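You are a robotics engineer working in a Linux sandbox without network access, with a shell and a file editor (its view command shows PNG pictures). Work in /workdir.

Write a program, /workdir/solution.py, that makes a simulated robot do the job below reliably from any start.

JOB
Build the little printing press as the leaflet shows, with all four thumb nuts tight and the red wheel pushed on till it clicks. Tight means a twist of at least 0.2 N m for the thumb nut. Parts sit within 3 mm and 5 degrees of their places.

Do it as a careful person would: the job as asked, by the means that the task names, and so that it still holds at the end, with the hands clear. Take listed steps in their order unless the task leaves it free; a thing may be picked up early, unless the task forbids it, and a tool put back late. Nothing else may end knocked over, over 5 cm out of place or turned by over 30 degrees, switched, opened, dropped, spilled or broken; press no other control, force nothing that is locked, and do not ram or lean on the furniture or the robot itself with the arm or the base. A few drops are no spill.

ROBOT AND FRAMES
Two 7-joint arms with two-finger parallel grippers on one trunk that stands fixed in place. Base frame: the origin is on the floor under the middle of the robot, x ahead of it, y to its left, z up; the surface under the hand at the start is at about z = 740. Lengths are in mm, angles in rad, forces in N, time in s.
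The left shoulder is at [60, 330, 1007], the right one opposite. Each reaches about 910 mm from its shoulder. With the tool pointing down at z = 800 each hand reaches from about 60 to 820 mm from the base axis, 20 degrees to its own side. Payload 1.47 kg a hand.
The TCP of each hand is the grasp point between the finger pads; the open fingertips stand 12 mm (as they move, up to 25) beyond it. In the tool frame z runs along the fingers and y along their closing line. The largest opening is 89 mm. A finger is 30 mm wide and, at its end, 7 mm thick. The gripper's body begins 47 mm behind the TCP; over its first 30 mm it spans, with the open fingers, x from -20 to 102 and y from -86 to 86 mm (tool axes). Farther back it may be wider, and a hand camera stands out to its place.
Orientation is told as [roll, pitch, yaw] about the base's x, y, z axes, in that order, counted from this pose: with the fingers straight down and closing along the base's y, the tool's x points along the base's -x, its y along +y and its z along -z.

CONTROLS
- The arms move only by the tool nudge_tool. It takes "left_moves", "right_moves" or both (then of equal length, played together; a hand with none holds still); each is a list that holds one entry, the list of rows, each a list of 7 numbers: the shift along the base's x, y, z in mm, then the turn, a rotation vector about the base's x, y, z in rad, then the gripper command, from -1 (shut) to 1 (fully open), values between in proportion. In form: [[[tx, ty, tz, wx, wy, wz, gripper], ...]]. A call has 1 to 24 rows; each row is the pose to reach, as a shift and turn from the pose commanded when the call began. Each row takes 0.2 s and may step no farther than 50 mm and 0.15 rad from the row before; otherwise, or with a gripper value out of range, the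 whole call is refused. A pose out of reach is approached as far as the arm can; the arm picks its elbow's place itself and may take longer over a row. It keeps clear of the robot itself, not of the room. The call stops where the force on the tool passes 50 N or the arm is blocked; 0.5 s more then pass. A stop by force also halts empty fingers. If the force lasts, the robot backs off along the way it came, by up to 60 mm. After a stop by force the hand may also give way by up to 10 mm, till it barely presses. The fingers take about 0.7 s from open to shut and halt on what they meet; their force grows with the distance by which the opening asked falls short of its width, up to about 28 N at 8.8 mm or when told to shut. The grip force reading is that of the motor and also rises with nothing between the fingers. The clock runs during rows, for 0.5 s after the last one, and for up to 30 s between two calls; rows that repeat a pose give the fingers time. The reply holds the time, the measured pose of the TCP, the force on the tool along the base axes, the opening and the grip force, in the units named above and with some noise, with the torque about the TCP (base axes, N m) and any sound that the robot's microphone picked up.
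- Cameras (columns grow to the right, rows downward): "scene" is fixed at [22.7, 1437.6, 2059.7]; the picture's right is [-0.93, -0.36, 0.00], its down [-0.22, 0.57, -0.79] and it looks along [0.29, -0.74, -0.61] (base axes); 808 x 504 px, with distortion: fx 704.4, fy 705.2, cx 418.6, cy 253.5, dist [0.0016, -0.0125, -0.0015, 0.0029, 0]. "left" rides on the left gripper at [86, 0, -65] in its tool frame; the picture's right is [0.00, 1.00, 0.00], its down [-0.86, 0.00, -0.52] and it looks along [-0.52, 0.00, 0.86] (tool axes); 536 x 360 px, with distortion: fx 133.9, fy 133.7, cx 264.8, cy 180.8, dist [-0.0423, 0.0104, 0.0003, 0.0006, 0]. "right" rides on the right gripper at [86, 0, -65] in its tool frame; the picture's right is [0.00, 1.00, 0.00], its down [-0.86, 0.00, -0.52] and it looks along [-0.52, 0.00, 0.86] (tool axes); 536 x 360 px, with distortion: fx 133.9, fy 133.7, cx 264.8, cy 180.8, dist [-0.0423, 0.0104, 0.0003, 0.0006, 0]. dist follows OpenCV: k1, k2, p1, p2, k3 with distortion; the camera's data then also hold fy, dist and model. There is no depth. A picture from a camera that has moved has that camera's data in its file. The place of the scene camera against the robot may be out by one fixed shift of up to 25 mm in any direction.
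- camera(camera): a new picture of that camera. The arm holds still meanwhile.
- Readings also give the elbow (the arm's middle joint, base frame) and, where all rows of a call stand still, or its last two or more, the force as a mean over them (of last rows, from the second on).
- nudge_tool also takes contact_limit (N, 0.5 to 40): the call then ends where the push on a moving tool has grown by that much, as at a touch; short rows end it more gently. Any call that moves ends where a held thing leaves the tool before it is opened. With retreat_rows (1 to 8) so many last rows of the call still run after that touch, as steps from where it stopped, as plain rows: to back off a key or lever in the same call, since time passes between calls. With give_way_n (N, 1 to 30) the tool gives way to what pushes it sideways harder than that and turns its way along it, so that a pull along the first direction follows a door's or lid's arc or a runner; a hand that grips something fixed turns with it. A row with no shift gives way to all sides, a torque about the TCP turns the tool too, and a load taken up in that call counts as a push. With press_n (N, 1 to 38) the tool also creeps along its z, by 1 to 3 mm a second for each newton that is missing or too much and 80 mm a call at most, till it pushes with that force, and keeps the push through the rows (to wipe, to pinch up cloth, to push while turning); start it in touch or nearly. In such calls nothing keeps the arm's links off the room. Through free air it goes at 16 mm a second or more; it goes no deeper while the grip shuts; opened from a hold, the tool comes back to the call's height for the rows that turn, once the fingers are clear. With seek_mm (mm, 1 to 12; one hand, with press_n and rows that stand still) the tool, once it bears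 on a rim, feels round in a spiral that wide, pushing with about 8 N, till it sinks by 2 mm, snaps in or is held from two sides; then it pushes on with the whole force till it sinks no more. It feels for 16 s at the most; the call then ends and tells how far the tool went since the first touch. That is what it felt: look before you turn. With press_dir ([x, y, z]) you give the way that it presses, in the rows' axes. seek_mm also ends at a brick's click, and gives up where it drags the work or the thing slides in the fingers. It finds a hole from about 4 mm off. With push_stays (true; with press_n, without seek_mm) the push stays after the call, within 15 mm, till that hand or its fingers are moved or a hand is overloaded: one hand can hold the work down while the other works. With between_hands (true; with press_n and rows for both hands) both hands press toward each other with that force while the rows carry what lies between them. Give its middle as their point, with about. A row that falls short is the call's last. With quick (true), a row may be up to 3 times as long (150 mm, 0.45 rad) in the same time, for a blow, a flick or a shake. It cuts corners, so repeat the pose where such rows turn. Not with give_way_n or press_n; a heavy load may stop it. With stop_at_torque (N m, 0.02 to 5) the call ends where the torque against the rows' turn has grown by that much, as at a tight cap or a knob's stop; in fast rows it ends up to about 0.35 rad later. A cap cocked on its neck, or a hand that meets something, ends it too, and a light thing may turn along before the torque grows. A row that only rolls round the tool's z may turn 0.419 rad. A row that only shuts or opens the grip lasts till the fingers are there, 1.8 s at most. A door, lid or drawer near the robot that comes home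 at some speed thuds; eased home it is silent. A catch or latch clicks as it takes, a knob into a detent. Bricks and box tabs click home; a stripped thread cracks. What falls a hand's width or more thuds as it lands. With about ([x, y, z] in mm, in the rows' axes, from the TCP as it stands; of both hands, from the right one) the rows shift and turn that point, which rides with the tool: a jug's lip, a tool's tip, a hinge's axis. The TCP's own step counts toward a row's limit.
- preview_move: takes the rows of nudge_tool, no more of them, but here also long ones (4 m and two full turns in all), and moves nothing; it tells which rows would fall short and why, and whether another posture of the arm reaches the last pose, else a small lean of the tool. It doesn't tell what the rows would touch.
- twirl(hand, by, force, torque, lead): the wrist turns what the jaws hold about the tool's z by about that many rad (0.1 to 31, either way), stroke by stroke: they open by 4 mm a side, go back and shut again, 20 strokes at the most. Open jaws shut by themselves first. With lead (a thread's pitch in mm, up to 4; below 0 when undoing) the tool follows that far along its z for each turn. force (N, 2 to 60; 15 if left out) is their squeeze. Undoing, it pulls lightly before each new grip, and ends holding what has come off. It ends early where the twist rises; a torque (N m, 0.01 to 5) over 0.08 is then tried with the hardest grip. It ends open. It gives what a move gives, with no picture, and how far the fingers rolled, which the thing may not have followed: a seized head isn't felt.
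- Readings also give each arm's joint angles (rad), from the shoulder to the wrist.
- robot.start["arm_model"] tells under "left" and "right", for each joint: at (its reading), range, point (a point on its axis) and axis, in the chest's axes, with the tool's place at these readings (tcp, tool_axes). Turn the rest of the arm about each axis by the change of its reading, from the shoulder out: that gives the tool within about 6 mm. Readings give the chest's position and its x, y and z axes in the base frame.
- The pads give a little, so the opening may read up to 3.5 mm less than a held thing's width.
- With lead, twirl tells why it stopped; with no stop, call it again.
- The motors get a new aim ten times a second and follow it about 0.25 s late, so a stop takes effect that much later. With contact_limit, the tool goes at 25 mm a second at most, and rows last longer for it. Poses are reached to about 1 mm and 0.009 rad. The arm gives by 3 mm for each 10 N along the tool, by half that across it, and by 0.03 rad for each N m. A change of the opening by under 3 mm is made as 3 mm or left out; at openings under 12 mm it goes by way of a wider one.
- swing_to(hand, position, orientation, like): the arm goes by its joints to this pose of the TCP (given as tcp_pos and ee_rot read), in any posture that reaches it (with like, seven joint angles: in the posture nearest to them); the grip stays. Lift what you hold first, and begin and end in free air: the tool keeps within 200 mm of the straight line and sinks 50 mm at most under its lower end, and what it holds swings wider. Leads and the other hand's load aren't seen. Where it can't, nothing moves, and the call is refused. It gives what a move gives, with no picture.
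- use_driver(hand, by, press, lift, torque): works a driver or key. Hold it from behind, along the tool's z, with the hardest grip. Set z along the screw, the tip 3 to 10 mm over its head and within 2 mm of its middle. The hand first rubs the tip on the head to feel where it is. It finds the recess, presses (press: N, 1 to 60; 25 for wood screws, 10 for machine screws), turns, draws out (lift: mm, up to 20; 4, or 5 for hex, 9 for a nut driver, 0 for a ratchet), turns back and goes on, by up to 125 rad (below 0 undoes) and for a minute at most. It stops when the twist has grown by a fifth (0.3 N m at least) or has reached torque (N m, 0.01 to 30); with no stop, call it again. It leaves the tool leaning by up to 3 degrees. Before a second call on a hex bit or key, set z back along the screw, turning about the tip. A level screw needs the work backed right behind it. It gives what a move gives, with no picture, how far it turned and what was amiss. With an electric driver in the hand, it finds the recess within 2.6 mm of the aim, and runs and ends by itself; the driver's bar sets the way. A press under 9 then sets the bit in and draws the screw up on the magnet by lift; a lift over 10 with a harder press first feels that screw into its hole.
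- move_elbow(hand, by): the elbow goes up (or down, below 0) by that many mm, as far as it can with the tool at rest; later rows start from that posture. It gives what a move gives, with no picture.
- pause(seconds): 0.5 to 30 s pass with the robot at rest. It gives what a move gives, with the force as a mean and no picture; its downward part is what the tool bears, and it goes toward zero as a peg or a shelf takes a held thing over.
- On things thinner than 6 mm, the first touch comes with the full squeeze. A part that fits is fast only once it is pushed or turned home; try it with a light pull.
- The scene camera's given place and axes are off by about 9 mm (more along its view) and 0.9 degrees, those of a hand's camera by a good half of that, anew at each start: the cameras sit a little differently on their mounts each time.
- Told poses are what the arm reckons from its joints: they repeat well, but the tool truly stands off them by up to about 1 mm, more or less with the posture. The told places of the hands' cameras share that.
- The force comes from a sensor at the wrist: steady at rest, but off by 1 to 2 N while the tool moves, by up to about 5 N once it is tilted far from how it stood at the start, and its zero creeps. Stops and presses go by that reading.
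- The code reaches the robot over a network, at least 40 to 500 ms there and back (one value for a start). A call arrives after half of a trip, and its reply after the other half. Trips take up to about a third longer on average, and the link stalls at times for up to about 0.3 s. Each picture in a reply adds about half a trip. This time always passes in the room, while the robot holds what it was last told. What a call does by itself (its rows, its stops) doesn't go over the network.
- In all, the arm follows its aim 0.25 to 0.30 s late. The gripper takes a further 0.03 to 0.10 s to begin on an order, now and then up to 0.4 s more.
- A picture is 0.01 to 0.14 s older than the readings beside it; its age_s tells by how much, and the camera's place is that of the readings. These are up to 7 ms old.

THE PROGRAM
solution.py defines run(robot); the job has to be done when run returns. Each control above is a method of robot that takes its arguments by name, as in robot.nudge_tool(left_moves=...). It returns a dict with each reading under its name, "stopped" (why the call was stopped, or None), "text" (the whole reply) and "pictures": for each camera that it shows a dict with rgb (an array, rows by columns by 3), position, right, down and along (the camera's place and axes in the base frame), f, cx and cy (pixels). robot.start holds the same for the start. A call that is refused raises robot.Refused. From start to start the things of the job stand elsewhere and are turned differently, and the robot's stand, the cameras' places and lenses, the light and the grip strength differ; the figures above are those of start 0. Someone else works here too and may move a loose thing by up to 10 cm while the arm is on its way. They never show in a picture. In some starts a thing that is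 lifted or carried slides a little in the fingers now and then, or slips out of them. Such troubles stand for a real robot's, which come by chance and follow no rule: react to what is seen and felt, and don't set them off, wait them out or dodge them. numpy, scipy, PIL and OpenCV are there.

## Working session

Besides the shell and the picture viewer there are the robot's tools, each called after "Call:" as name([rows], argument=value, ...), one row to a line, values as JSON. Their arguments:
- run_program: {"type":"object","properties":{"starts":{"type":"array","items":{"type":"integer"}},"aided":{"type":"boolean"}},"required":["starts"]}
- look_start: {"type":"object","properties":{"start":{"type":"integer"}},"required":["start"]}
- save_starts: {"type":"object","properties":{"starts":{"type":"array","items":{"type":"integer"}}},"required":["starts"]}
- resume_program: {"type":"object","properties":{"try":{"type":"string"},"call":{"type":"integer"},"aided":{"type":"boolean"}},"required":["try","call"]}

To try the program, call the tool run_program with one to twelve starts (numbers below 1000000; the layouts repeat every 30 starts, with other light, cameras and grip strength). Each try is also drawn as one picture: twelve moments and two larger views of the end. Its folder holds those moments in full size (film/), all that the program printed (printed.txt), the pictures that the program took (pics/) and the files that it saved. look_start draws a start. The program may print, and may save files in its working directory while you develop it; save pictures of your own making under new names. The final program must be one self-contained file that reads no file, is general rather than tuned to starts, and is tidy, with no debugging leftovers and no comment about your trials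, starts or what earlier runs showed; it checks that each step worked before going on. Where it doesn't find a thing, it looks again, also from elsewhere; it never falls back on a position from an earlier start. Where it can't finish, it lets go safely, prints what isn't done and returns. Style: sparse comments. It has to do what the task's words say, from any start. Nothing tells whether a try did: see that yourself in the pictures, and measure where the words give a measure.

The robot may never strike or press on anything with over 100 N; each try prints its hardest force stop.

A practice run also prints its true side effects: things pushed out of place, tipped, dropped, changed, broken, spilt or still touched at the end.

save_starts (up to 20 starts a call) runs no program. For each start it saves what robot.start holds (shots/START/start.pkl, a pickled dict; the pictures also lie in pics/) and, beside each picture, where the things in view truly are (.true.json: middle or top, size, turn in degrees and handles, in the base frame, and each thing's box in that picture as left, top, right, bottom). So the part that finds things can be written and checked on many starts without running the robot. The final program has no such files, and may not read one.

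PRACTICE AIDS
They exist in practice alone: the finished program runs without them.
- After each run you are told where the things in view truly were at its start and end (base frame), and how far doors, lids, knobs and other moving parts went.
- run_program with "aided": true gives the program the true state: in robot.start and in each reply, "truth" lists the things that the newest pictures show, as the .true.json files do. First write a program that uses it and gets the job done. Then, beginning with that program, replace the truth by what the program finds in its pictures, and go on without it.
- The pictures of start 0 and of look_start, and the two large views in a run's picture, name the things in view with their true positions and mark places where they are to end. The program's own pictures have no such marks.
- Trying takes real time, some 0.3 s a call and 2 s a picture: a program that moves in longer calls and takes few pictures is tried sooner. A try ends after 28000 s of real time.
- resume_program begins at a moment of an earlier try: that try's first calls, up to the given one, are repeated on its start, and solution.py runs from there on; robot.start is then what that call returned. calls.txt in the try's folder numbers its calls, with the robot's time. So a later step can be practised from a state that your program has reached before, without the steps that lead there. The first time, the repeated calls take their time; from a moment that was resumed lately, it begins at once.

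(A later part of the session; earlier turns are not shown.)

```bash
cd /workdir/dev; ls -la . src; wc -l src/*
```

```text
.:
total 119772
drwxr-xr-x 7 agent agent     4096 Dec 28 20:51 .
drwxr-xr-x 7 agent agent     4096 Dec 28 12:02 ..
-rw-r--r-- 1 agent agent      811 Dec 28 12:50 b1.py
-rw-r--r-- 1 agent agent     1658 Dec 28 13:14 b2.py
-rw-r--r-- 1 agent agent     1772 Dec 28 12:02 base.py
-rw-r--r-- 1 agent agent      318 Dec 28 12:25 build.py
-rw-r--r-- 1 agent agent     7537 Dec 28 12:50 bundle.py
-rw-r--r-- 1 agent agent    52286 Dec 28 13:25 cal.pkl
-rw-r--r-- 1 agent agent     4138 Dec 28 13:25 cal2_0.pkl
-rw-r--r-- 1 agent agent     4137 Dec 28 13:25 cal2_1.pkl
-rw-r--r-- 1 agent agent  1402734 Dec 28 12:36 col.pkl
-rw-r--r-- 1 agent agent     4043 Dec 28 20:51 dv.py
-rw-r--r-- 1 agent agent     1216 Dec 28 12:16 e1.py
-rw-r--r-- 1 agent agent      318 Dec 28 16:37 ed.py
-rw-r--r-- 1 agent agent 16659143 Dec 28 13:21 feat.pkl
-rw-r--r-- 1 agent agent 82851082 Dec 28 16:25 feat2.pkl
-rw-r--r-- 1 agent agent    16243 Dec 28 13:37 find0.pkl
-rw-r--r-- 1 agent agent    16242 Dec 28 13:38 find1.pkl
-rw-r--r-- 1 agent agent     4571 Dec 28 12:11 fitdev.py
-rw-r--r-- 1 agent agent     1047 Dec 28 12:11 frame0.pkl
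-rw-r--r-- 1 agent agent     1992 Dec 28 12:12 frames_coarse.pkl
-rw-r--r-- 1 agent agent     1701 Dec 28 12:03 geo.py
-rw-r--r-- 1 agent agent 10443792 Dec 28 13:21 lab0.pkl
-rw-r--r-- 1 agent agent 10742100 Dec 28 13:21 lab1.pkl
drwxr-xr-x 2 agent agent     4096 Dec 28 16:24 labs
-rw-r--r-- 1 agent agent     1931 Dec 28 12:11 m_frame.py
-rw-r--r-- 1 agent agent     1760 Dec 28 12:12 m_frames.py
-rw-r--r-- 1 agent agent     1523 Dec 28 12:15 m_grip.py
-rw-r--r-- 1 agent agent     2604 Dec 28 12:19 m_parts.py
-rw-r--r-- 1 agent agent     1968 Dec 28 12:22 m_wheel.py
-rw-r--r-- 1 agent agent      787 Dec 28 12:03 mont.py
-rw-r--r-- 1 agent agent      759 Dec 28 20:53 o0.txt
-rw-r--r-- 1 agent agent      783 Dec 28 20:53 o1.txt
-rw-r--r-- 1 agent agent     1473 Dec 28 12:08 shots.py
-rw-r--r-- 1 agent agent     5624 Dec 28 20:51 sim.py
drwxr-xr-x 2 agent agent     4096 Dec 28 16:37 src
drwxr-xr-x 2 agent agent     4096 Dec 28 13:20 src_old1
drwxr-xr-x 2 agent agent     4096 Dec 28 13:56 src_old2
drwxr-xr-x 2 agent agent     4096 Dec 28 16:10 src_old3
-rw-r--r-- 1 agent agent     3742 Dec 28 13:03 state_239.pkl
-rw-r--r-- 1 agent agent      177 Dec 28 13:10 sub.py
-rw-r--r-- 1 agent agent     1529 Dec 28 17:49 summ.py
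-rw-r--r-- 1 agent agent      408 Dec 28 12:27 t1.py
-rw-r--r-- 1 agent agent      496 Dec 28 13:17 t2.py
-rw-r--r-- 1 agent agent      760 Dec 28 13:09 t3.py
-rw-r--r-- 1 agent agent      196 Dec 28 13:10 t4.py
-rw-r--r-- 1 agent agent      192 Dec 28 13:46 t5.py
-rw-r--r-- 1 agent agent      513 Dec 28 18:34 t_a.py
-rw-r--r-- 1 agent agent      677 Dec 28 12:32 t_cal.py
-rw-r--r-- 1 agent agent      863 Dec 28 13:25 t_cal2.py
-rw-r--r-- 1 agent agent     1875 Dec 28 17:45 t_chain.py
-rw-r--r-- 1 agent agent      419 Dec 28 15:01 t_clear.py
-rw-r--r-- 1 agent agent     2860 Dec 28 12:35 t_col.py
-rw-r--r-- 1 agent agent      714 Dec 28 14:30 t_dbg.py
-rw-r--r-- 1 agent agent     1295 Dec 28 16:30 t_drop.py
-rw-r--r-- 1 agent agent     1420 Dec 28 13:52 t_feas.py
-rw-r--r-- 1 agent agent     1794 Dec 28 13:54 t_feas2.py
-rw-r--r-- 1 agent agent     2275 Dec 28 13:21 t_feat.py
-rw-r--r-- 1 agent agent     2448 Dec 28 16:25 t_feat2.py
-rw-r--r-- 1 agent agent     1100 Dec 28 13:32 t_find.py
-rw-r--r-- 1 agent agent      670 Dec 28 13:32 t_find2.py
-rw-r--r-- 1 agent agent      602 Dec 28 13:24 t_fr.py
-rw-r--r-- 1 agent agent     1252 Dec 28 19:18 t_g.py
-rw-r--r-- 1 agent agent      572 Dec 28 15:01 t_hid.py
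-rw-r--r-- 1 agent agent     1643 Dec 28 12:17 t_ik.py
-rw-r--r-- 1 agent agent      392 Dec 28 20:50 t_l.py
-rw-r--r-- 1 agent agent     1311 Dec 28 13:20 t_lab.py
-rw-r--r-- 1 agent agent     3202 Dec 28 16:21 t_lab2.py
-rw-r--r-- 1 agent agent      307 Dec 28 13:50 t_lay.py
-rw-r--r-- 1 agent agent      793 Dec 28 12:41 t_leaf.py
-rw-r--r-- 1 agent agent      683 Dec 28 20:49 t_leaf2.py
-rw-r--r-- 1 agent agent      332 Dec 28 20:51 t_leaf3.py
-rw-r--r-- 1 agent agent      993 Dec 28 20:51 t_mark.py
-rw-r--r-- 1 agent agent     2191 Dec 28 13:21 t_model.py
-rw-r--r-- 1 agent agent     2042 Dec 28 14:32 t_plan.py
-rw-r--r-- 1 agent agent      935 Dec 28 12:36 t_plot.py
-rw-r--r-- 1 agent agent     1225 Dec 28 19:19 t_r.py
-rw-r--r-- 1 agent agent      839 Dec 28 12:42 t_rest.py
-rw-r--r-- 1 agent agent      687 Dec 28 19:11 t_s.py
-rw-r--r-- 1 agent agent      662 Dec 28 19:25 t_sl.py
-rw-r--r-- 1 agent agent     1976 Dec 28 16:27 t_sup.py
-rw-r--r-- 1 agent agent      955 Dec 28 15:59 t_v.py
-rw-r--r-- 1 agent agent     1137 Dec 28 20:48 t_w.py
-rw-r--r-- 1 agent agent     1237 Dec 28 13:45 t_why.py
-rw-r--r-- 1 agent agent     1155 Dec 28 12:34 t_z.py
-rw-r--r-- 1 agent agent     1638 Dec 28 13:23 train.py
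-rw-r--r-- 1 agent agent     2686 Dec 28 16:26 train2.py
-rw-r--r-- 1 agent agent     1243 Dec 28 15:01 truthworld.py
-rw-r--r-- 1 agent agent     2203 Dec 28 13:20 u1.py
-rw-r--r-- 1 agent agent     6860 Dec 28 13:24 u2.py
-rw-r--r-- 1 agent agent    14729 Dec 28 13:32 u3.py
-rw-r--r-- 1 agent agent      173 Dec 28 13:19 v1.py
-rw-r--r-- 1 agent agent      625 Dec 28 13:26 v2.py
-rw-r--r-- 1 agent agent      841 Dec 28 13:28 v3.py
-rw-r--r-- 1 agent agent     1158 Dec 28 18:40 x1.py
-rw-r--r-- 1 agent agent      503 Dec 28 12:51 x2.py
-rw-r--r-- 1 agent agent      919 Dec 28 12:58 x3.py
-rw-r--r-- 1 agent agent     1395 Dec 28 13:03 x4.py
-rw-r--r-- 1 agent agent     1790 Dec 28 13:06 x5.py
-rw-r--r-- 1 agent agent      822 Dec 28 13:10 x6.py
-rw-r--r-- 1 agent agent     1924 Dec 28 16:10 x_drop.py
-rw-r--r-- 1 agent agent     1711 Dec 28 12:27 x_prec.py
-rw-r--r-- 1 agent agent     2000 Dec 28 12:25 x_survey.py
-rw-r--r-- 1 agent agent     3859 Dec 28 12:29 x_survey2.py
-rw-r--r-- 1 agent agent     8297 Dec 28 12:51 xlib.py
-rw-r--r-- 1 agent agent     6637 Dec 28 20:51 xlog.py

src:
total 124
drwxr-xr-x 2 agent agent  4096 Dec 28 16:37 .
drwxr-xr-x 7 agent agent  4096 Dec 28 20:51 ..
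-rw-r--r-- 1 agent agent  1587 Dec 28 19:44 a_math.py
-rw-r--r-- 1 agent agent  4356 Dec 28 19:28 b_solid.py
-rw-r--r-- 1 agent agent 10735 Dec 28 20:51 c_parts.py
-rw-r--r-- 1 agent agent 11111 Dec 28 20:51 d_arm.py
-rw-r--r-- 1 agent agent  1886 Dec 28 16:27 e0_colours.py
-rw-r--r-- 1 agent agent 11247 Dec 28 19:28 e_eye.py
-rw-r--r-- 1 agent agent  9149 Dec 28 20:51 f_find.py
-rw-r--r-- 1 agent agent  6375 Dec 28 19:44 g_plan.py
-rw-r--r-- 1 agent agent  9252 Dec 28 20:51 h_rig.py
-rw-r--r-- 1 agent agent 30355 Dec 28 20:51 i_job.py
   81 src/a_math.py
   86 src/b_solid.py
  186 src/c_parts.py
  240 src/d_arm.py
   28 src/e0_colours.py
  211 src/e_eye.py
  180 src/f_find.py
  122 src/g_plan.py
  179 src/h_rig.py
  577 src/i_job.py
 1890 total
```

```bash
cd /workdir/dev; cat src/i_job.py
```

```text
# ---------------------------------------------------------------- handling parts

class Builder(Rig):
    def __init__(self, robot):
        super().__init__(robot)
        self.open = [(kind, seat) for kind in KINDS for seat in range(len(kind.seats))]

    def seat_pose(self, kind, seat, F=None):
        return (self.F if F is None else F) @ flat(*kind.seats[seat])

    def sources(self, things):
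        return [Stop(arm, t, t.T, self.obstacles(t)) for t in things for arm in self.arms]

    def plan_mount(self, sources, seat):
        kind = sources[0].kind
        goal = shifted(self.seat_pose(kind, seat), kind.way * kind.short)
        obstacles = self.obstacles(*self.loose(kind))
        targets = {arm: Stop(arm, sources[0].thing, goal, obstacles, kind.rise, kind.way, kind.drop, False) for arm in self.arms}
        return best_plan([(source, targets[source.arm]) for source in sources]), targets

    def free_spots(self, thing, near):
        """Level places on the table with room all round for this part and the fingers, the nearest first."""
        x, y = self.F[:2, 3]
        grid = table_grid(30.0, TABLE + 6, (310, x), (y - 480, y + 480)).reshape(-1, 3)
        room = np.min([S.distances(apply(inv(T), grid)) for S, T in self.obstacles(thing)], 0)
        room = np.minimum(room, grid[:, 0] - 270) - thing.solid.radius
        cost = np.linalg.norm(grid[:, :2] - near, axis=1) + 6 * np.maximum(70 - room, 0)
        return [grid[k] * (1, 1, 0) for k in np.argsort(cost) if room[k] > 15]

    def stands(self, thing, lies):
        """Free places for a part to lie in one of these ways."""
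        kind = thing.kind
        for lie, spot in itertools.product(lies, self.free_spots(thing, vec(430, 0))[:12:6]):
            for quarter in range(4 if lie[2, 2] < 0.9 or kind.rest else 1 + kind.flips):
                yield flat(*spot, quarter * np.pi / 2) @ kind.lying(lie)

    def plan_shift(self, sources, targets):
        """A plan to lay a part down for a better grasp: upright, else nearer to it, else handier, else toppling."""
        thing, kind = sources[0].thing, sources[0].kind
        obstacles, R = self.obstacles(thing), kind.toppled(thing.T)[:3, :3]
        tipped = R[2, 2] < 0.9

        def move(stops, poses, test=lambda T: True):
            for T in poses:
                plan = best_plan([(s, Stop(s.arm, thing, T, obstacles, 24, drop=10 * tipped)) for s in stops], 150)
                if plan and test(T):
                    return plan

        def at(T):
            return [Stop(arm, thing, T, obstacles) for arm in self.arms]

        def mountable(T):
            return not targets or best_plan([(s, targets[s.arm]) for s in at(T)])

        slots = [T for owner, T in self.slots
                 if owner is kind and kind.rest is RACK and clearance([(kind.solid, T)], self.solids(), 4) > 3]
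        plan = move(sources, [*slots, *self.stands(thing, kind.lies[:1])], mountable)
        if plan or not tipped:
            return plan
        better = sorted((lie for lie in kind.lies if lie[2, 2] > R[2, 2] + 0.5), key=lambda lie: -lie[2, 2])
        tilts = [R @ rot(axis * 0.8) for axis in (EY, -EY, EX, -EX)]
        return move(sources, self.stands(thing, better[1:])) \
            or move(sources, self.stands(thing, [R]), lambda T: mountable(T) or move(at(T), self.stands(thing, better))) \
            or move(sources, self.stands(thing, [lie for lie in tilts if lie[2, 2] > R[2, 2] + 0.15]))

    def sight_loose(self, thing, view, reach, turn):
        """Finds a loose part anew, near where it should lie."""
        kind, S, others = thing.kind, thing.solid, self.solids(thing)
        rough = locate(S, turned(S, thing.T, np.radians(range(-turn, turn + 1, 12))), [view], [view.uncovered(others)], reach)
        find = max((Find(kind, T, [view], others, 0.3) for T in (thing.T, rough)), key=lambda find: find.score)
        if find.pixels < 60:
            return
        if find.score < 0.5 or find.support < 0.12:
            self.forget(thing)
            raise Trouble(f"the {kind.name} is not where it was")
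        unmoved, support, _ = settle(S, thing.T, [view], [0.6, 0.6, 0.5, 0.003, 0.003, 0.02], (3, 2, 1.5, 1.5), others)
        thing.T = unmoved if support > 0.88 * find.support else kind.like(find.T, thing.T)

    def take(self, plan, lift=28):
        """Looks at the part from close by, pinches it and lifts it."""
        arm, thing = plan.arm, plan.thing
        kind, grasp = thing.kind, plan.turn @ plan.hold
        if thing.seat is None:
            planned = thing.T @ grasp
            self.sight_loose(thing, self.view_of(thing, arm, over(kind, planned, HOVER), plan.gap), 16, 24)
            shift, turn = apart(thing.T @ grasp, planned)
            if shift > 5 or turn > 0.12:
                raise Trouble(f"the {kind.name} lies otherwise")
        tool = thing.T @ grasp
        if self.busy is not arm or abs(arm.asked - plan.gap) > 2 or apart(arm.T, over(kind, tool, HOVER))[0] > 7:
            self.travel(arm, over(kind, tool, HOVER), plan.gap)
        if arm.creep(over(kind, tool, 30), tool, limit=6) < 3:
            arm.jaws(0)
        if arm.asked or abs(arm.gap - plan.width) > 2:
            arm.jaws(plan.gap)
            arm.line(over(kind, tool, HOVER))
            arm.shunned.append(tool)
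            if thing.seat is None:
                self.forget(thing)
            raise Trouble(f"the {kind.name} was missed")
        thing.hold = shifted(inv(plan.hold), (inv(arm.T) @ tool)[:3, 3] * (1, 0, 1))
        arm.load, thing.width, thing.origin, self.clicked = thing, arm.gap, thing.T @ plan.turn, False
        if lift and not arm.line(shifted(arm.T, lift * EZ), pace=0.1, hold=0, contact_limit=25):
            arm.line(tool, pace=0.1)
            self.let_go(arm)
            raise Trouble(f"the {kind.name} is caught")

    def sight_load(self, arm, view):
        """Finds how the part sits between the fingers, where it may have sagged or swung."""
        thing, camera = arm.load, inv(view.T) @ arm.T
        S, others, droop = thing.solid, self.solids(thing), 0.04 if thing.kind is BED else 0.004
        pivot = vec(0, 0, fingertip(thing.width) - 5)

        def fit(sag, sigma, reaches):
            def hold(x):
                sunk = shifted(thing.hold, -(sag + x[6]) * arm.T[2, :3])
                return nudged(sunk, x[:6], apply(inv(sunk), pivot))

            x, support, _ = align(S, [view], lambda x, k: camera @ hold(x), sigma, reaches, others)
            return support, hold(x)

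        support, hold = fit(0, [1.2, 0.5, 0.5, droop, 0.012, 0.004, 0.4], (3, 2, 1.5, 1.5))
        for slack, swing, gain in ((1, 0.015, 0.07), (5, 0.15, 0.15)):
            if slack == 1 or support < 0.35:
                sigma = [slack, 0.5, 0.5 * slack, 3 * droop, swing, 0.01, 3]
                other = max((fit(sag, sigma, (9, 6, 4, 3, 2, 1.5)[2 * (slack == 1):]) for sag in (2, 7)), key=lambda f: f[0])
                moved = np.linalg.norm(apply(other[1], S.corners) - apply(hold, S.corners), axis=1).max()
                if other[0] > support + (gain if moved > 2 else 0.3):
                    support, hold = other
        thing.hold, thing.T = hold, arm.T @ hold
        return support

    def sight_frame(self, view):
        """The frame as this picture shows it, which shares the picture's errors with the parts in it."""
        return settle(FRAME, self.F, [view], [1, 1, 0.7, 0.002, 0.002, 0.004], (3, 2, 1.5, 1.5), self.solids()[2:])[0]

    def feel_in(self, arm, tool, start, end):
        """Slides the load from `start` to `end` along its way; where it is held up, it is rubbed about till it drops in."""
        kind, way = arm.load.kind, arm.load.kind.way
        arm.send([shifted(tool, way * start)] * 3)
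        idle, side, deepest = arm.force, np.zeros(3), np.inf

        def bearing():
            """The height, the place to the side at which the load would be free, and the push from the side."""
            offset, push = (arm.T - tool)[:3, 3], arm.force - idle
            push -= way * (push @ way)
            return offset @ way, offset - way * (offset @ way) + 0.15 * push, np.linalg.norm(push)

        for attempt in range(10):
            arm.creep(shifted(tool, side + way * end), limit=8 if deepest < kind.drop else 4)
            height, free, push = bearing()
            if height < end + (3.2 if end < 0 else 1) or attempt > 3 and height < kind.drop - 8:
                return shifted(tool, side)
            if height < deepest - 2.5:
                base, deepest, widths = free, height, [2, 3, 2.5, 4]
            if push > 2.5 and np.linalg.norm(free - side) > 0.3:
                arm.send([shifted(tool, free + way * (height + 2))] * 2)
                side = free
            elif widths:
                arm.send([shifted(tool, base + d + way * (height - 1.5)) for d in widths.pop(0) * kind.rub], contact_limit=9)
                side = bearing()[1]
            else:
                break
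        arm.line(shifted(tool, side + way * start), pace=0.25)
        raise Trouble(f"the {kind.name} does not go in")

    def set_in(self, plan, seat):
        """Brings the held part to its seat, slides it in and lets go."""
        arm, thing, kind, way = plan.arm, plan.thing, plan.thing.kind, plan.way
        for attempt in range(3):
            self.travel(arm, shifted(plan.goal, way * plan.rise) @ inv(thing.hold))
            view = self.look(arm)
            self.sight_load(arm, view)
            goal = self.sight_frame(view) @ inv(self.F) @ plan.goal
            tool = goal @ inv(thing.hold)
            if apart(tool, plan.goal @ plan.hold)[0] > 12 or arm.follow(arm.q, [shifted(tool, way * plan.rise)]) is None \
                    or clearance([(gripper(round(thing.width + 7))[0], shifted(tool, way * plan.drop))], self.obstacles(thing), 1) < 0:
                raise Trouble(f"the {kind.name} has slid in the fingers")
            arm.line(shifted(tool, way * plan.rise))
            try:
                if kind is BED:
                    tilted = nudged(tool, np.r_[0, 0, 0, 0.04 * goal[:3, 0] * -1], thing.hold[:3, 3])
                    arm.line(shifted(tilted, way * plan.rise))
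                    tool = shifted(tool, (self.feel_in(arm, tilted, plan.rise, 5) - tilted)[:3, 3])
                    if arm.creep(shifted(tool, -1.5 * way), limit=6) > 3:
                        arm.line(shifted(tilted, way * 5), shifted(tilted, way * plan.rise), pace=0.25)
                        raise Trouble("the bed does not go down")
                    # A slight wag lets the far end drop between the walls.
                    arm.send([nudged(arm.T, np.r_[0, 0, 0, a * EZ], np.zeros(3)) for a in np.repeat([0.013, -0.013, 0], 3)])
                else:
                    tool = self.feel_in(arm, tool, plan.rise, plan.drop or -1.5)
                break
            except Trouble:
                arm.check_load()
                if attempt == 2:
                    arm.shunned.append(tool)
                    raise
        self.let_go(arm, way)
        thing.T, thing.seat = goal if kind is NUT else plan.goal, seat

    def let_go(self, arm, way=EZ):
        width = arm.load.width
        arm.jaws(width + 9)
        clear = arm.T @ flat(0, 0, -18)
        arm.line(clear, tool_pose(arm.raised(stance(shifted(clear, 25 * way)), 0)), pace=0.2, hold=2, contact_limit=15)

    def set_down(self, arm, T, drop=0):
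        """Lays the held part down, or lets it go just above the table; unless it stands firmly, it has to be found anew."""
        thing = arm.load
        self.travel(arm, shifted(T, 24 * EZ) @ inv(thing.hold))
        self.sight_load(arm, self.look(arm))
        tool = T @ inv(thing.hold)
        if apart(tool, arm.T)[1] > 0.25:
            tool = shifted(arm.T, -24 * EZ)
        arm.line(shifted(tool, 20 * EZ))
        arm.creep(shifted(tool, (drop or -4) * EZ))
        T = arm.T @ thing.hold
        thing.T, thing.seat = rested(thing.kind, thing.kind.toppled(T)), None
        self.let_go(arm)
        if drop or T[2, 2] < 0.97:
            self.forget(thing)

    def put_back(self, arm):
        """Lays the held part where it was taken from, else on a free spot, else on whatever is under it."""
        thing = arm.load
        hand, obstacles = gripper(round(thing.width + 8))[0], self.obstacles(thing)
        lying = thing.kind.lying(thing.kind.toppled(arm.T @ thing.hold)[:3, :3])
        spots = self.free_spots(thing, arm.T[:2, 3])[:24:6]
        for T in [thing.origin] + [shifted(lying, spot + h * EZ) for h in (0, 8, 16) for spot in spots]:
            tool = T @ inv(thing.hold)
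            above = shifted(tool, 24 * EZ)
            if clearance([(hand, tool)], obstacles, 1) > 0 and (T is thing.origin or arm.reaches([above, tool], obstacles)) \
                    and all(apart(above, failed)[0] > 5 for failed in arm.shunned):
                return self.set_down(arm, T)
        arm.creep(shifted(arm.T, (TABLE - arm.T[2, 3]) * EZ))
        thing.T = arm.T @ thing.hold
        self.forget(thing)
        self.let_go(arm)

    def plan_push(self, thing, point):
        """An arm and a tool pose with a corner of the shut fingertips at this point of a seated part."""
        way, hand, options = thing.kind.way, gripper(0)[0], []
        for arm, lean, swing, sign in itertools.product(self.arms, np.radians(range(-65, 66, 5)), (0, 0.35, -0.35), (0, np.pi)):
            R = rot(EZ * swing) @ rot(EY * lean) @ DOWN @ rot(EZ * sign)
            tip = vec(-15, -7, 0) * np.sign(np.round(way @ R, 3)) + EZ * fingertip(0)
            tool = pose(point - R @ tip, R)
            if lean and R[:, 2] @ way < -0.7 and arm.stretch(tool) < REACH - 4:
                inward = R[:2, 0] @ unit(arm.shoulder[:2] - point[:2])
                cost = abs(lean) + abs(swing) + 0.3 * (arm is not self.busy) + 3 * max(inward - 0.7, 0)
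                options.append((cost + arm.aversion(tool[None])[0], arm, tool))
        for _, arm, tool in sorted(options, key=lambda option: option[0]):
            if clearance([(hand, tool)], self.obstacles(thing), 3) > 1 \
                    and clearance([(hand, shifted(tool, (4 + thing.kind.short) * way))], self.obstacles(), 3) > 1.5 \
                    and arm.reaches([shifted(tool, 25 * way), shifted(tool, -5 * way)], self.obstacles()):
                return arm, tool
        raise Stuck(f"the {thing.kind.name} can't be pushed home")

    def push_home(self, thing):
        """Pushes a white bearing down, or the wheel on till it clicks, with the shut fingertips."""
        kind, way = thing.kind, thing.kind.way
        home = self.seat_pose(kind, thing.seat)
        arm, tool = self.plan_push(thing, apply(home, kind.knob))
        self.travel(arm, shifted(tool, 25 * way), 0)
        idle = arm.force
        arm.creep(shifted(tool, -2 * way), limit=5)
        for _ in range(32):
            left, push = (arm.T - tool)[:3, 3] @ way, (arm.force - idle) @ way
            firm = push > 44 or self.clicked if kind is WHEEL else push > (8 if left < 1.5 else 20)
< truncated lines 271-279 >
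...ecover(self):
        """Frees the hands after a step has gone wrong, and looks for what was lost."""
        for arm in self.arms:
            thing = arm.load
            if thing and arm.gap < 4:
                thing.T, arm.load = arm.T @ thing.hold, None
                self.forget(thing)
            elif thing:
                thing.width = arm.gap
                self.put_back(arm)
            elif arm.asked == 0 and arm.gap > 4:
                arm.jaws(arm.gap + 8)
        self.follow_up()

    def shift(self, things, targets=None):
        """Moves one of these parts to a better place; False if none can be taken."""
        for thing in things:
            sources = [s for s in self.sources([thing]) if best_plan([(s, s)])]
            plan = sources and self.plan_shift(sources, targets)
            if plan:
                self.take(plan)
                self.set_down(plan.arm, plan.goal, plan.drop)
                self.follow_up()
                return True
        return False

    def rake_strokes(self, thing, end, length):
        """Poses of a roller that stands on end beside this part, and directions that push it towards one end of the frame."""
        S, spot = GUIDE.solid, thing.middle * (1, 1, 0)
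        obstacles, near = self.obstacles(thing, *self.loose(GUIDE)), (spot - self.F[:3, 3])[0]
        for x in (165, 135, near):
            d = unit(apply(self.F, (x, 170 * end, 0)) * (1, 1, 0) - spot)
            tip = spot - d * (((spot - apply(thing.T, thing.solid.corners)) @ d).max() + 12) + EZ * (TABLE + 6)
            if clearance([(thing.solid, shifted(thing.T, (length - 10) * d + 3 * EZ))], obstacles, 2) > 1:
                for trail, aside in itertools.product((0.3, 0.6, -0.15), (0, 0.2, -0.2)):
                    up = unit(EZ - trail * d + aside * EX)
                    T = pose(tip + 70.5 * up, rot(unit(np.cross(EX, up)) * np.arccos(up[0])))
                    if clearance([(S, T), (S, shifted(T, length * d)), (S, shifted(T, 30 * EZ))], obstacles, 3) > 2.5:
                        yield T, d

    def plan_rake(self, thing, sources, ends):
        obstacles, arms = self.obstacles(*self.loose(GUIDE)), {source.arm for source in sources if best_plan([(source, source)])}
        for length, end in itertools.product((40, 26), ends):
            for T, d in self.rake_strokes(thing, end, length):
                swept = obstacles + [(S, shifted(M, -length * d)) for S, M in obstacles]
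                targets = {arm: Stop(arm, sources[0].thing, T, swept, 40) for arm in arms}
                for arm, target in targets.items():
                    target.cost[arm.stretch(shifted(target.tools, length * d)) > REACH] = np.inf
                plan = best_plan([(source, targets[source.arm]) for source in sources if source.arm in arms], 60)
                if plan:
                    return plan, length * d, (end,)
        return None, None, ends

    def rake(self, thing):
        """Pushes a part out from behind the frame, with a guide roller for a stick, till the fingers can get at it."""
        nearer = np.copysign(1, thing.middle[1] - self.F[1, 3])
        sources = self.sources(self.loose(GUIDE))
        for source in sources:
            source.cost[GUIDE.penalties[source.grasps] < ROUGH] = np.inf
        plan, stroke, ends = self.plan_rake(thing, sources, (nearer, -nearer))
        if plan is None:
            return False
        arm, stick, source = plan.arm, plan.thing, plan.source
        source.cost[source.grasps != plan.grasp] = np.inf
        self.take(plan)
        for _ in range(10):
            self.travel(arm, shifted(plan.goal, 40 * EZ) @ inv(stick.hold))
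            self.sight_load(arm, self.look(arm))
            tool = plan.goal @ inv(stick.hold)
            if apart(tool, plan.goal @ plan.hold)[1] > 0.15:
                raise Trouble("the roller has swung in the fingers")
            arm.line(shifted(tool, 38 * EZ))
            if arm.creep(tool) < 3:
                arm.creep(shifted(tool, stroke), limit=6)
                thing.T = shifted(thing.T, 0.6 * (arm.T - tool)[:3, 3] * (1, 1, 0))
            clear = shifted(arm.T, -0.3 * (arm.T - tool)[:3, 3] * (1, 1, 0))
            arm.line(clear, shifted(clear, 40 * EZ), pace=0.3, hold=2)
            view = self.view_of(thing, arm, arm.T)
            stick.T = arm.T @ stick.hold
            self.sight_loose(thing, view, 30, 84)
            stick.T = stick.origin
            if any(best_plan([(s, s)]) for s in self.sources([thing])):
                break
            plan, stroke, ends = self.plan_rake(thing, [source], ends)
            if plan is None:
                break
        self.put_back(arm)
        return True

    def behind(self, thing):
        x, y, _ = apply(inv(self.F), thing.middle)
        return thing.seat is None and not thing.kind.rest and 72 < x < 200 and abs(y) < 125

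    def clear_behind(self):
        """Fetches small parts from behind the frame, while there is still room for the hand."""
        for _ in range(12):
            parts = sorted(filter(self.behind, self.things), key=lambda t: -abs(t.middle[1] - self.F[1, 3]))
            if not (self.shift(parts) or any(map(self.rake, parts))):
                return

    def make_room(self, thing):
        """Moves a part that lies close to this one out of the way."""
        gaps = {t: t.solid.distances(apply(inv(t.T), thing.middle[None]))[0] for t in self.things if t.seat is None}
        return any(self.shift([t]) for t in sorted(gaps, key=gaps.get) if t is not thing and gaps[t] < 90)

    def mount(self, kind, seat):
        """Brings a part of this kind to this seat."""
        for _ in range(5):
            if not self.loose(kind):
                self.search([kind])
            parts = self.loose(kind)
            if not parts:
                raise Stuck(f"no {kind.name} was found")
            plan, targets = self.plan_mount(self.sources(parts), seat)
            if plan:
                self.take(plan)
                self.set_in(plan, seat)
                return plan.thing
            if not (self.shift(parts, targets) or any(map(self.make_room, parts)) or any(map(self.rake, filter(self.behind, parts)))):
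                break
        for thing in self.loose(kind):
            self.forget(thing)
        raise Trouble(f"no {kind.name} can be taken")

    def overlook(self, point):
        """A picture of a point of the press from above."""
        x, y, _ = point
        for arm in sorted(self.arms, key=lambda a: abs(y - a.shoulder[1]) - 200 * (a is self.busy)):
            for view in self.tour(arm, [(x - 50, y, 935, 0, 0, 0.6 * arm.side), (x, y, 935, 0, -0.2, 1.57 * arm.side)]):
                return view
        raise Trouble("the press can't be looked at")

    def gauge(self, thing, view, shifts, sigma):
        """How far a part is off its seat, how well its outline is met there, and how well its colour."""
        seen = self.sight_frame(view) @ inv(self.F)
        others = [(S, seen @ T) for S, T in self.solids(thing)]
        fits = [settle(thing.solid, shifted(seen @ thing.T, d), [view], sigma, (4, 3, 2, 1.5), others) for d in shifts]
        T, support, _ = max(fits, key=lambda fit: fit[1] + 0.08 * (fit is fits[0]))
        return (T - seen @ thing.T)[:3, 3], support, likeness(thing.solid, T, [view], others)[0]

    def confirm(self, thing):
        """Checks that a part is in its seat, or on the way in if it still has to be pushed."""
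        kind, view = thing.kind, self.look(self.busy)
        slack = 0 if kind.knob is None else kind.drop
        for last in (False, True):
            if last or likeness(thing.solid, thing.T, [view], self.solids(thing))[1] > 150:
                shifts = [kind.way * h for h in range(0, slack + 13, 6)]
                off, support, colour = self.gauge(thing, view, shifts, [1, 1, 1, 0.02, 0.02, 0.02] + 2 * np.r_[abs(kind.way), 0, 0, 0])
                present = support + 0.1 * colour > 0.2
                if present and off @ kind.way < slack + 5:
                    return
            view = None if last else self.overlook(thing.middle)
        thing.T, thing.seat = shifted(thing.T, off), None
        if not present:
            self.forget(thing)
        raise Trouble(f"the {kind.name} is not in its seat")

    # ------------------------------------------------------------ nuts and bed

    def plan_stroke(self, nut):
        """The arm and the tool poses for the longest turn of this nut, as upright as may be."""
        obstacles, options = self.obstacles(nut), []
        home = self.seat_pose(NUT, nut.seat)[:3, 3]
        for lean in (0, 0.14, -0.14, 0.28, -0.28, 0.42, -0.42):
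            R = rot(EY * lean) @ DOWN
            hold = pose(EZ * (3.5 + 12 * abs(lean)) - R[:, 2] * fingertip(24.8), R)
            tools = np.array([flat(*home, -a) @ hold for a in np.arange(45) * STEP])
            free = np.array([clearance([(gripper(32)[0], T)], obstacles, 3) > 1 for T in tools])
            for arm in self.arms:
                inward = np.sum(tools[:, :2, 0] * unit(arm.shoulder[:2] - tools[:, :2, 3]), 1)
                good = np.tile(free & (arm.stretch(tools) < REACH - 4) & (inward < 0.8), 2)
                for k in np.nonzero(good[:45])[0]:
                    run = np.arange(k, k + np.argmin(np.r_[good[k:k + 19], False])) % 45
                    options.append((8 * abs(lean) - len(run) + inward[run].max() + 2 * (arm is not self.busy), arm, tools[run]))
            if lean <= 0 and options and min(option[0] for option in options) < 8 * abs(lean) - 17.5:
                break
        for _, arm, tools in sorted(options, key=lambda option: option[0])[:30]:
            if len(tools) > 5 and arm.reaches([shifted(tools[0], 28 * EZ), *tools], obstacles):
                return arm, [shifted(T, (nut.T[:3, 3] - home) * (1, 1, 0)) for T in tools]
        raise Stuck("a thumb nut is out of reach")

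    def tighten(self, nut):
        """Runs the nut down its stud, stroke by stroke, and on till it takes a firm twist."""
        arm, stroke = self.plan_stroke(nut)
        axis, turned_by = nut.T[:3, 3], 0.0

        def sunk(T, angle):
            return shifted(T, EZ * max(NUT.short - 0.3 - PITCH * angle / (2 * np.pi), 0))

        def twisted():
            return arm.get("ft_torque")[2] + np.cross(arm.T[:3, 3] - axis, arm.force)[2] / 1000

        self.travel(arm, shifted(stroke[0], 28 * EZ), 33)
        if arm.creep(sunk(stroke[0], 0), limit=6) > 2.5:
            arm.back(30)
            raise Trouble("the fingers don't get down to the thumb nut")
        idle = twisted()
        arm.jaws(0)
        while turned_by < 12 * 2 * np.pi and abs(arm.gap - 24.8) < 2:
            if not arm.send([sunk(T, turned_by + STEP * k) for k, T in enumerate(stroke)][1:], stop_at_torque=0.12):
                twists = []
                while len(twists) < 12 and apart(arm.T, stroke[-1])[1] > 0.05:
                    arm.send([nudged(arm.T, vec(0, 0, 0, 0, 0, -0.05), apply(inv(arm.T), axis))] * 3)
                    twists.append(twisted() - idle)
                    if twists[-1] > 0.3 or len(twists) == 12 and np.median(twists[-5:]) > 0.22:
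                        arm.jaws(33)
                        arm.line(shifted(arm.T, 30 * EZ), hold=2)
                        nut.T = shifted(nut.T, -EZ * NUT.short)
                        return
            steps = min(int(apart(arm.T, stroke[0])[1] / STEP), len(stroke) - 1)
            turned_by += apart(arm.T, stroke[0])[1]
            back = [sunk(T, turned_by) for T in stroke[steps::-1] + stroke[:1] * 2]
            arm.send([arm.T] + back, [33] * len(back) + [0])
        arm.jaws(33)
        arm.line(shifted(arm.T, 30 * EZ))
        if turned_by > 12 * 2 * np.pi:
            nut.seat = None
        raise Trouble("the thumb nut does not get tight")

    def slide(self, thing, by, limit):
        """Pinches a seated part and slides it along, at most till it bears on something."""
        plan = best_plan([(source, source) for source in self.sources([thing])])
        if plan is None:
            raise Trouble(f"the {thing.kind.name} can't be got at")
        arm = plan.arm
        self.take(plan, 0)
        start = arm.T
        for _ in range(4):
            left = by + 0.3 * EZ - (arm.T - start)[:3, 3]
            if left @ unit(by) < 0.4:
                break
            if not arm.line(shifted(arm.T, left), pace=0.025, hold=2, contact_limit=limit):
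                arm.send([shifted(arm.T, -0.5 * unit(by))] * 3)
                break
        thing.T = shifted(thing.T, (arm.T - start)[:3, 3] * (1, 1, 0))
        self.let_go(arm)

    def centre_bed(self):
        """Rolls the bed to the middle of the press, if it has run off."""
        bed = self.seated(BED, 0)
        for _ in range(4):
            shifts = [EY * d for d in (0, 7, -7, 14, -14, 21, -21, 28, -28)]
            off, _, _ = self.gauge(bed, self.overlook(bed.middle + 30 * EX), shifts, [0.5, 6, 0.5, 0.003, 0.003, 0.003])
            bed.T = shifted(bed.T, EY * off[1])
            back = EY * (self.F - bed.T)[1, 3]
            if abs(back[1]) < 1.5:
                return
            self.slide(bed, back, 20)
        raise Trouble("the bed does not stay in the middle")

    # ------------------------------------------------------------ the whole job

    def persist(self, step, *arguments):
        """Tries a step till it works."""
        for attempt in range(14):
            try:
                self.recover()
                return step(*arguments)
            except Trouble as trouble:
                reason = str(trouble)
        raise Stuck(reason)

    def seated(self, kind, seat):
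        return next((t for t in self.things if t.kind is kind and t.seat == seat), None)

    def fit(self, kind, seat):
        if kind is WHITE and not self.seated(kind, seat):
            # The top roller has to stand aside for the bearing to pass.
            self.slide(self.seated(TOP, 0), -7 * np.sign(kind.seats[seat][0]) * self.F[:3, 0], 10)
        thing = self.seated(kind, seat) or self.mount(kind, seat)
        self.confirm(thing)
        if kind is BED:
            self.centre_bed()
        elif kind is NUT:
            self.tighten(thing)
        elif kind.knob is not None:
            self.push_home(thing)

    def build(self):
        self.persist(self.survey)
        self.persist(self.search, KINDS)
        self.persist(self.clear_behind)
        while self.open:
            self.persist(self.fit, *self.open[0])
            self.open.pop(0)
        self.persist(self.centre_bed)


def run(robot):
    builder = Builder(robot)
    try:
        builder.build()
    except Stuck as reason:
        print(f"Not finished: {reason}.")
        print("Not done:", ", ".join(f"{kind.name} {seat + 1}" for kind, seat in builder.open) or "centring the bed")
    try:
        builder.persist(builder.park)
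    except Stuck:
        print("The hands could not be cleared away.")
```

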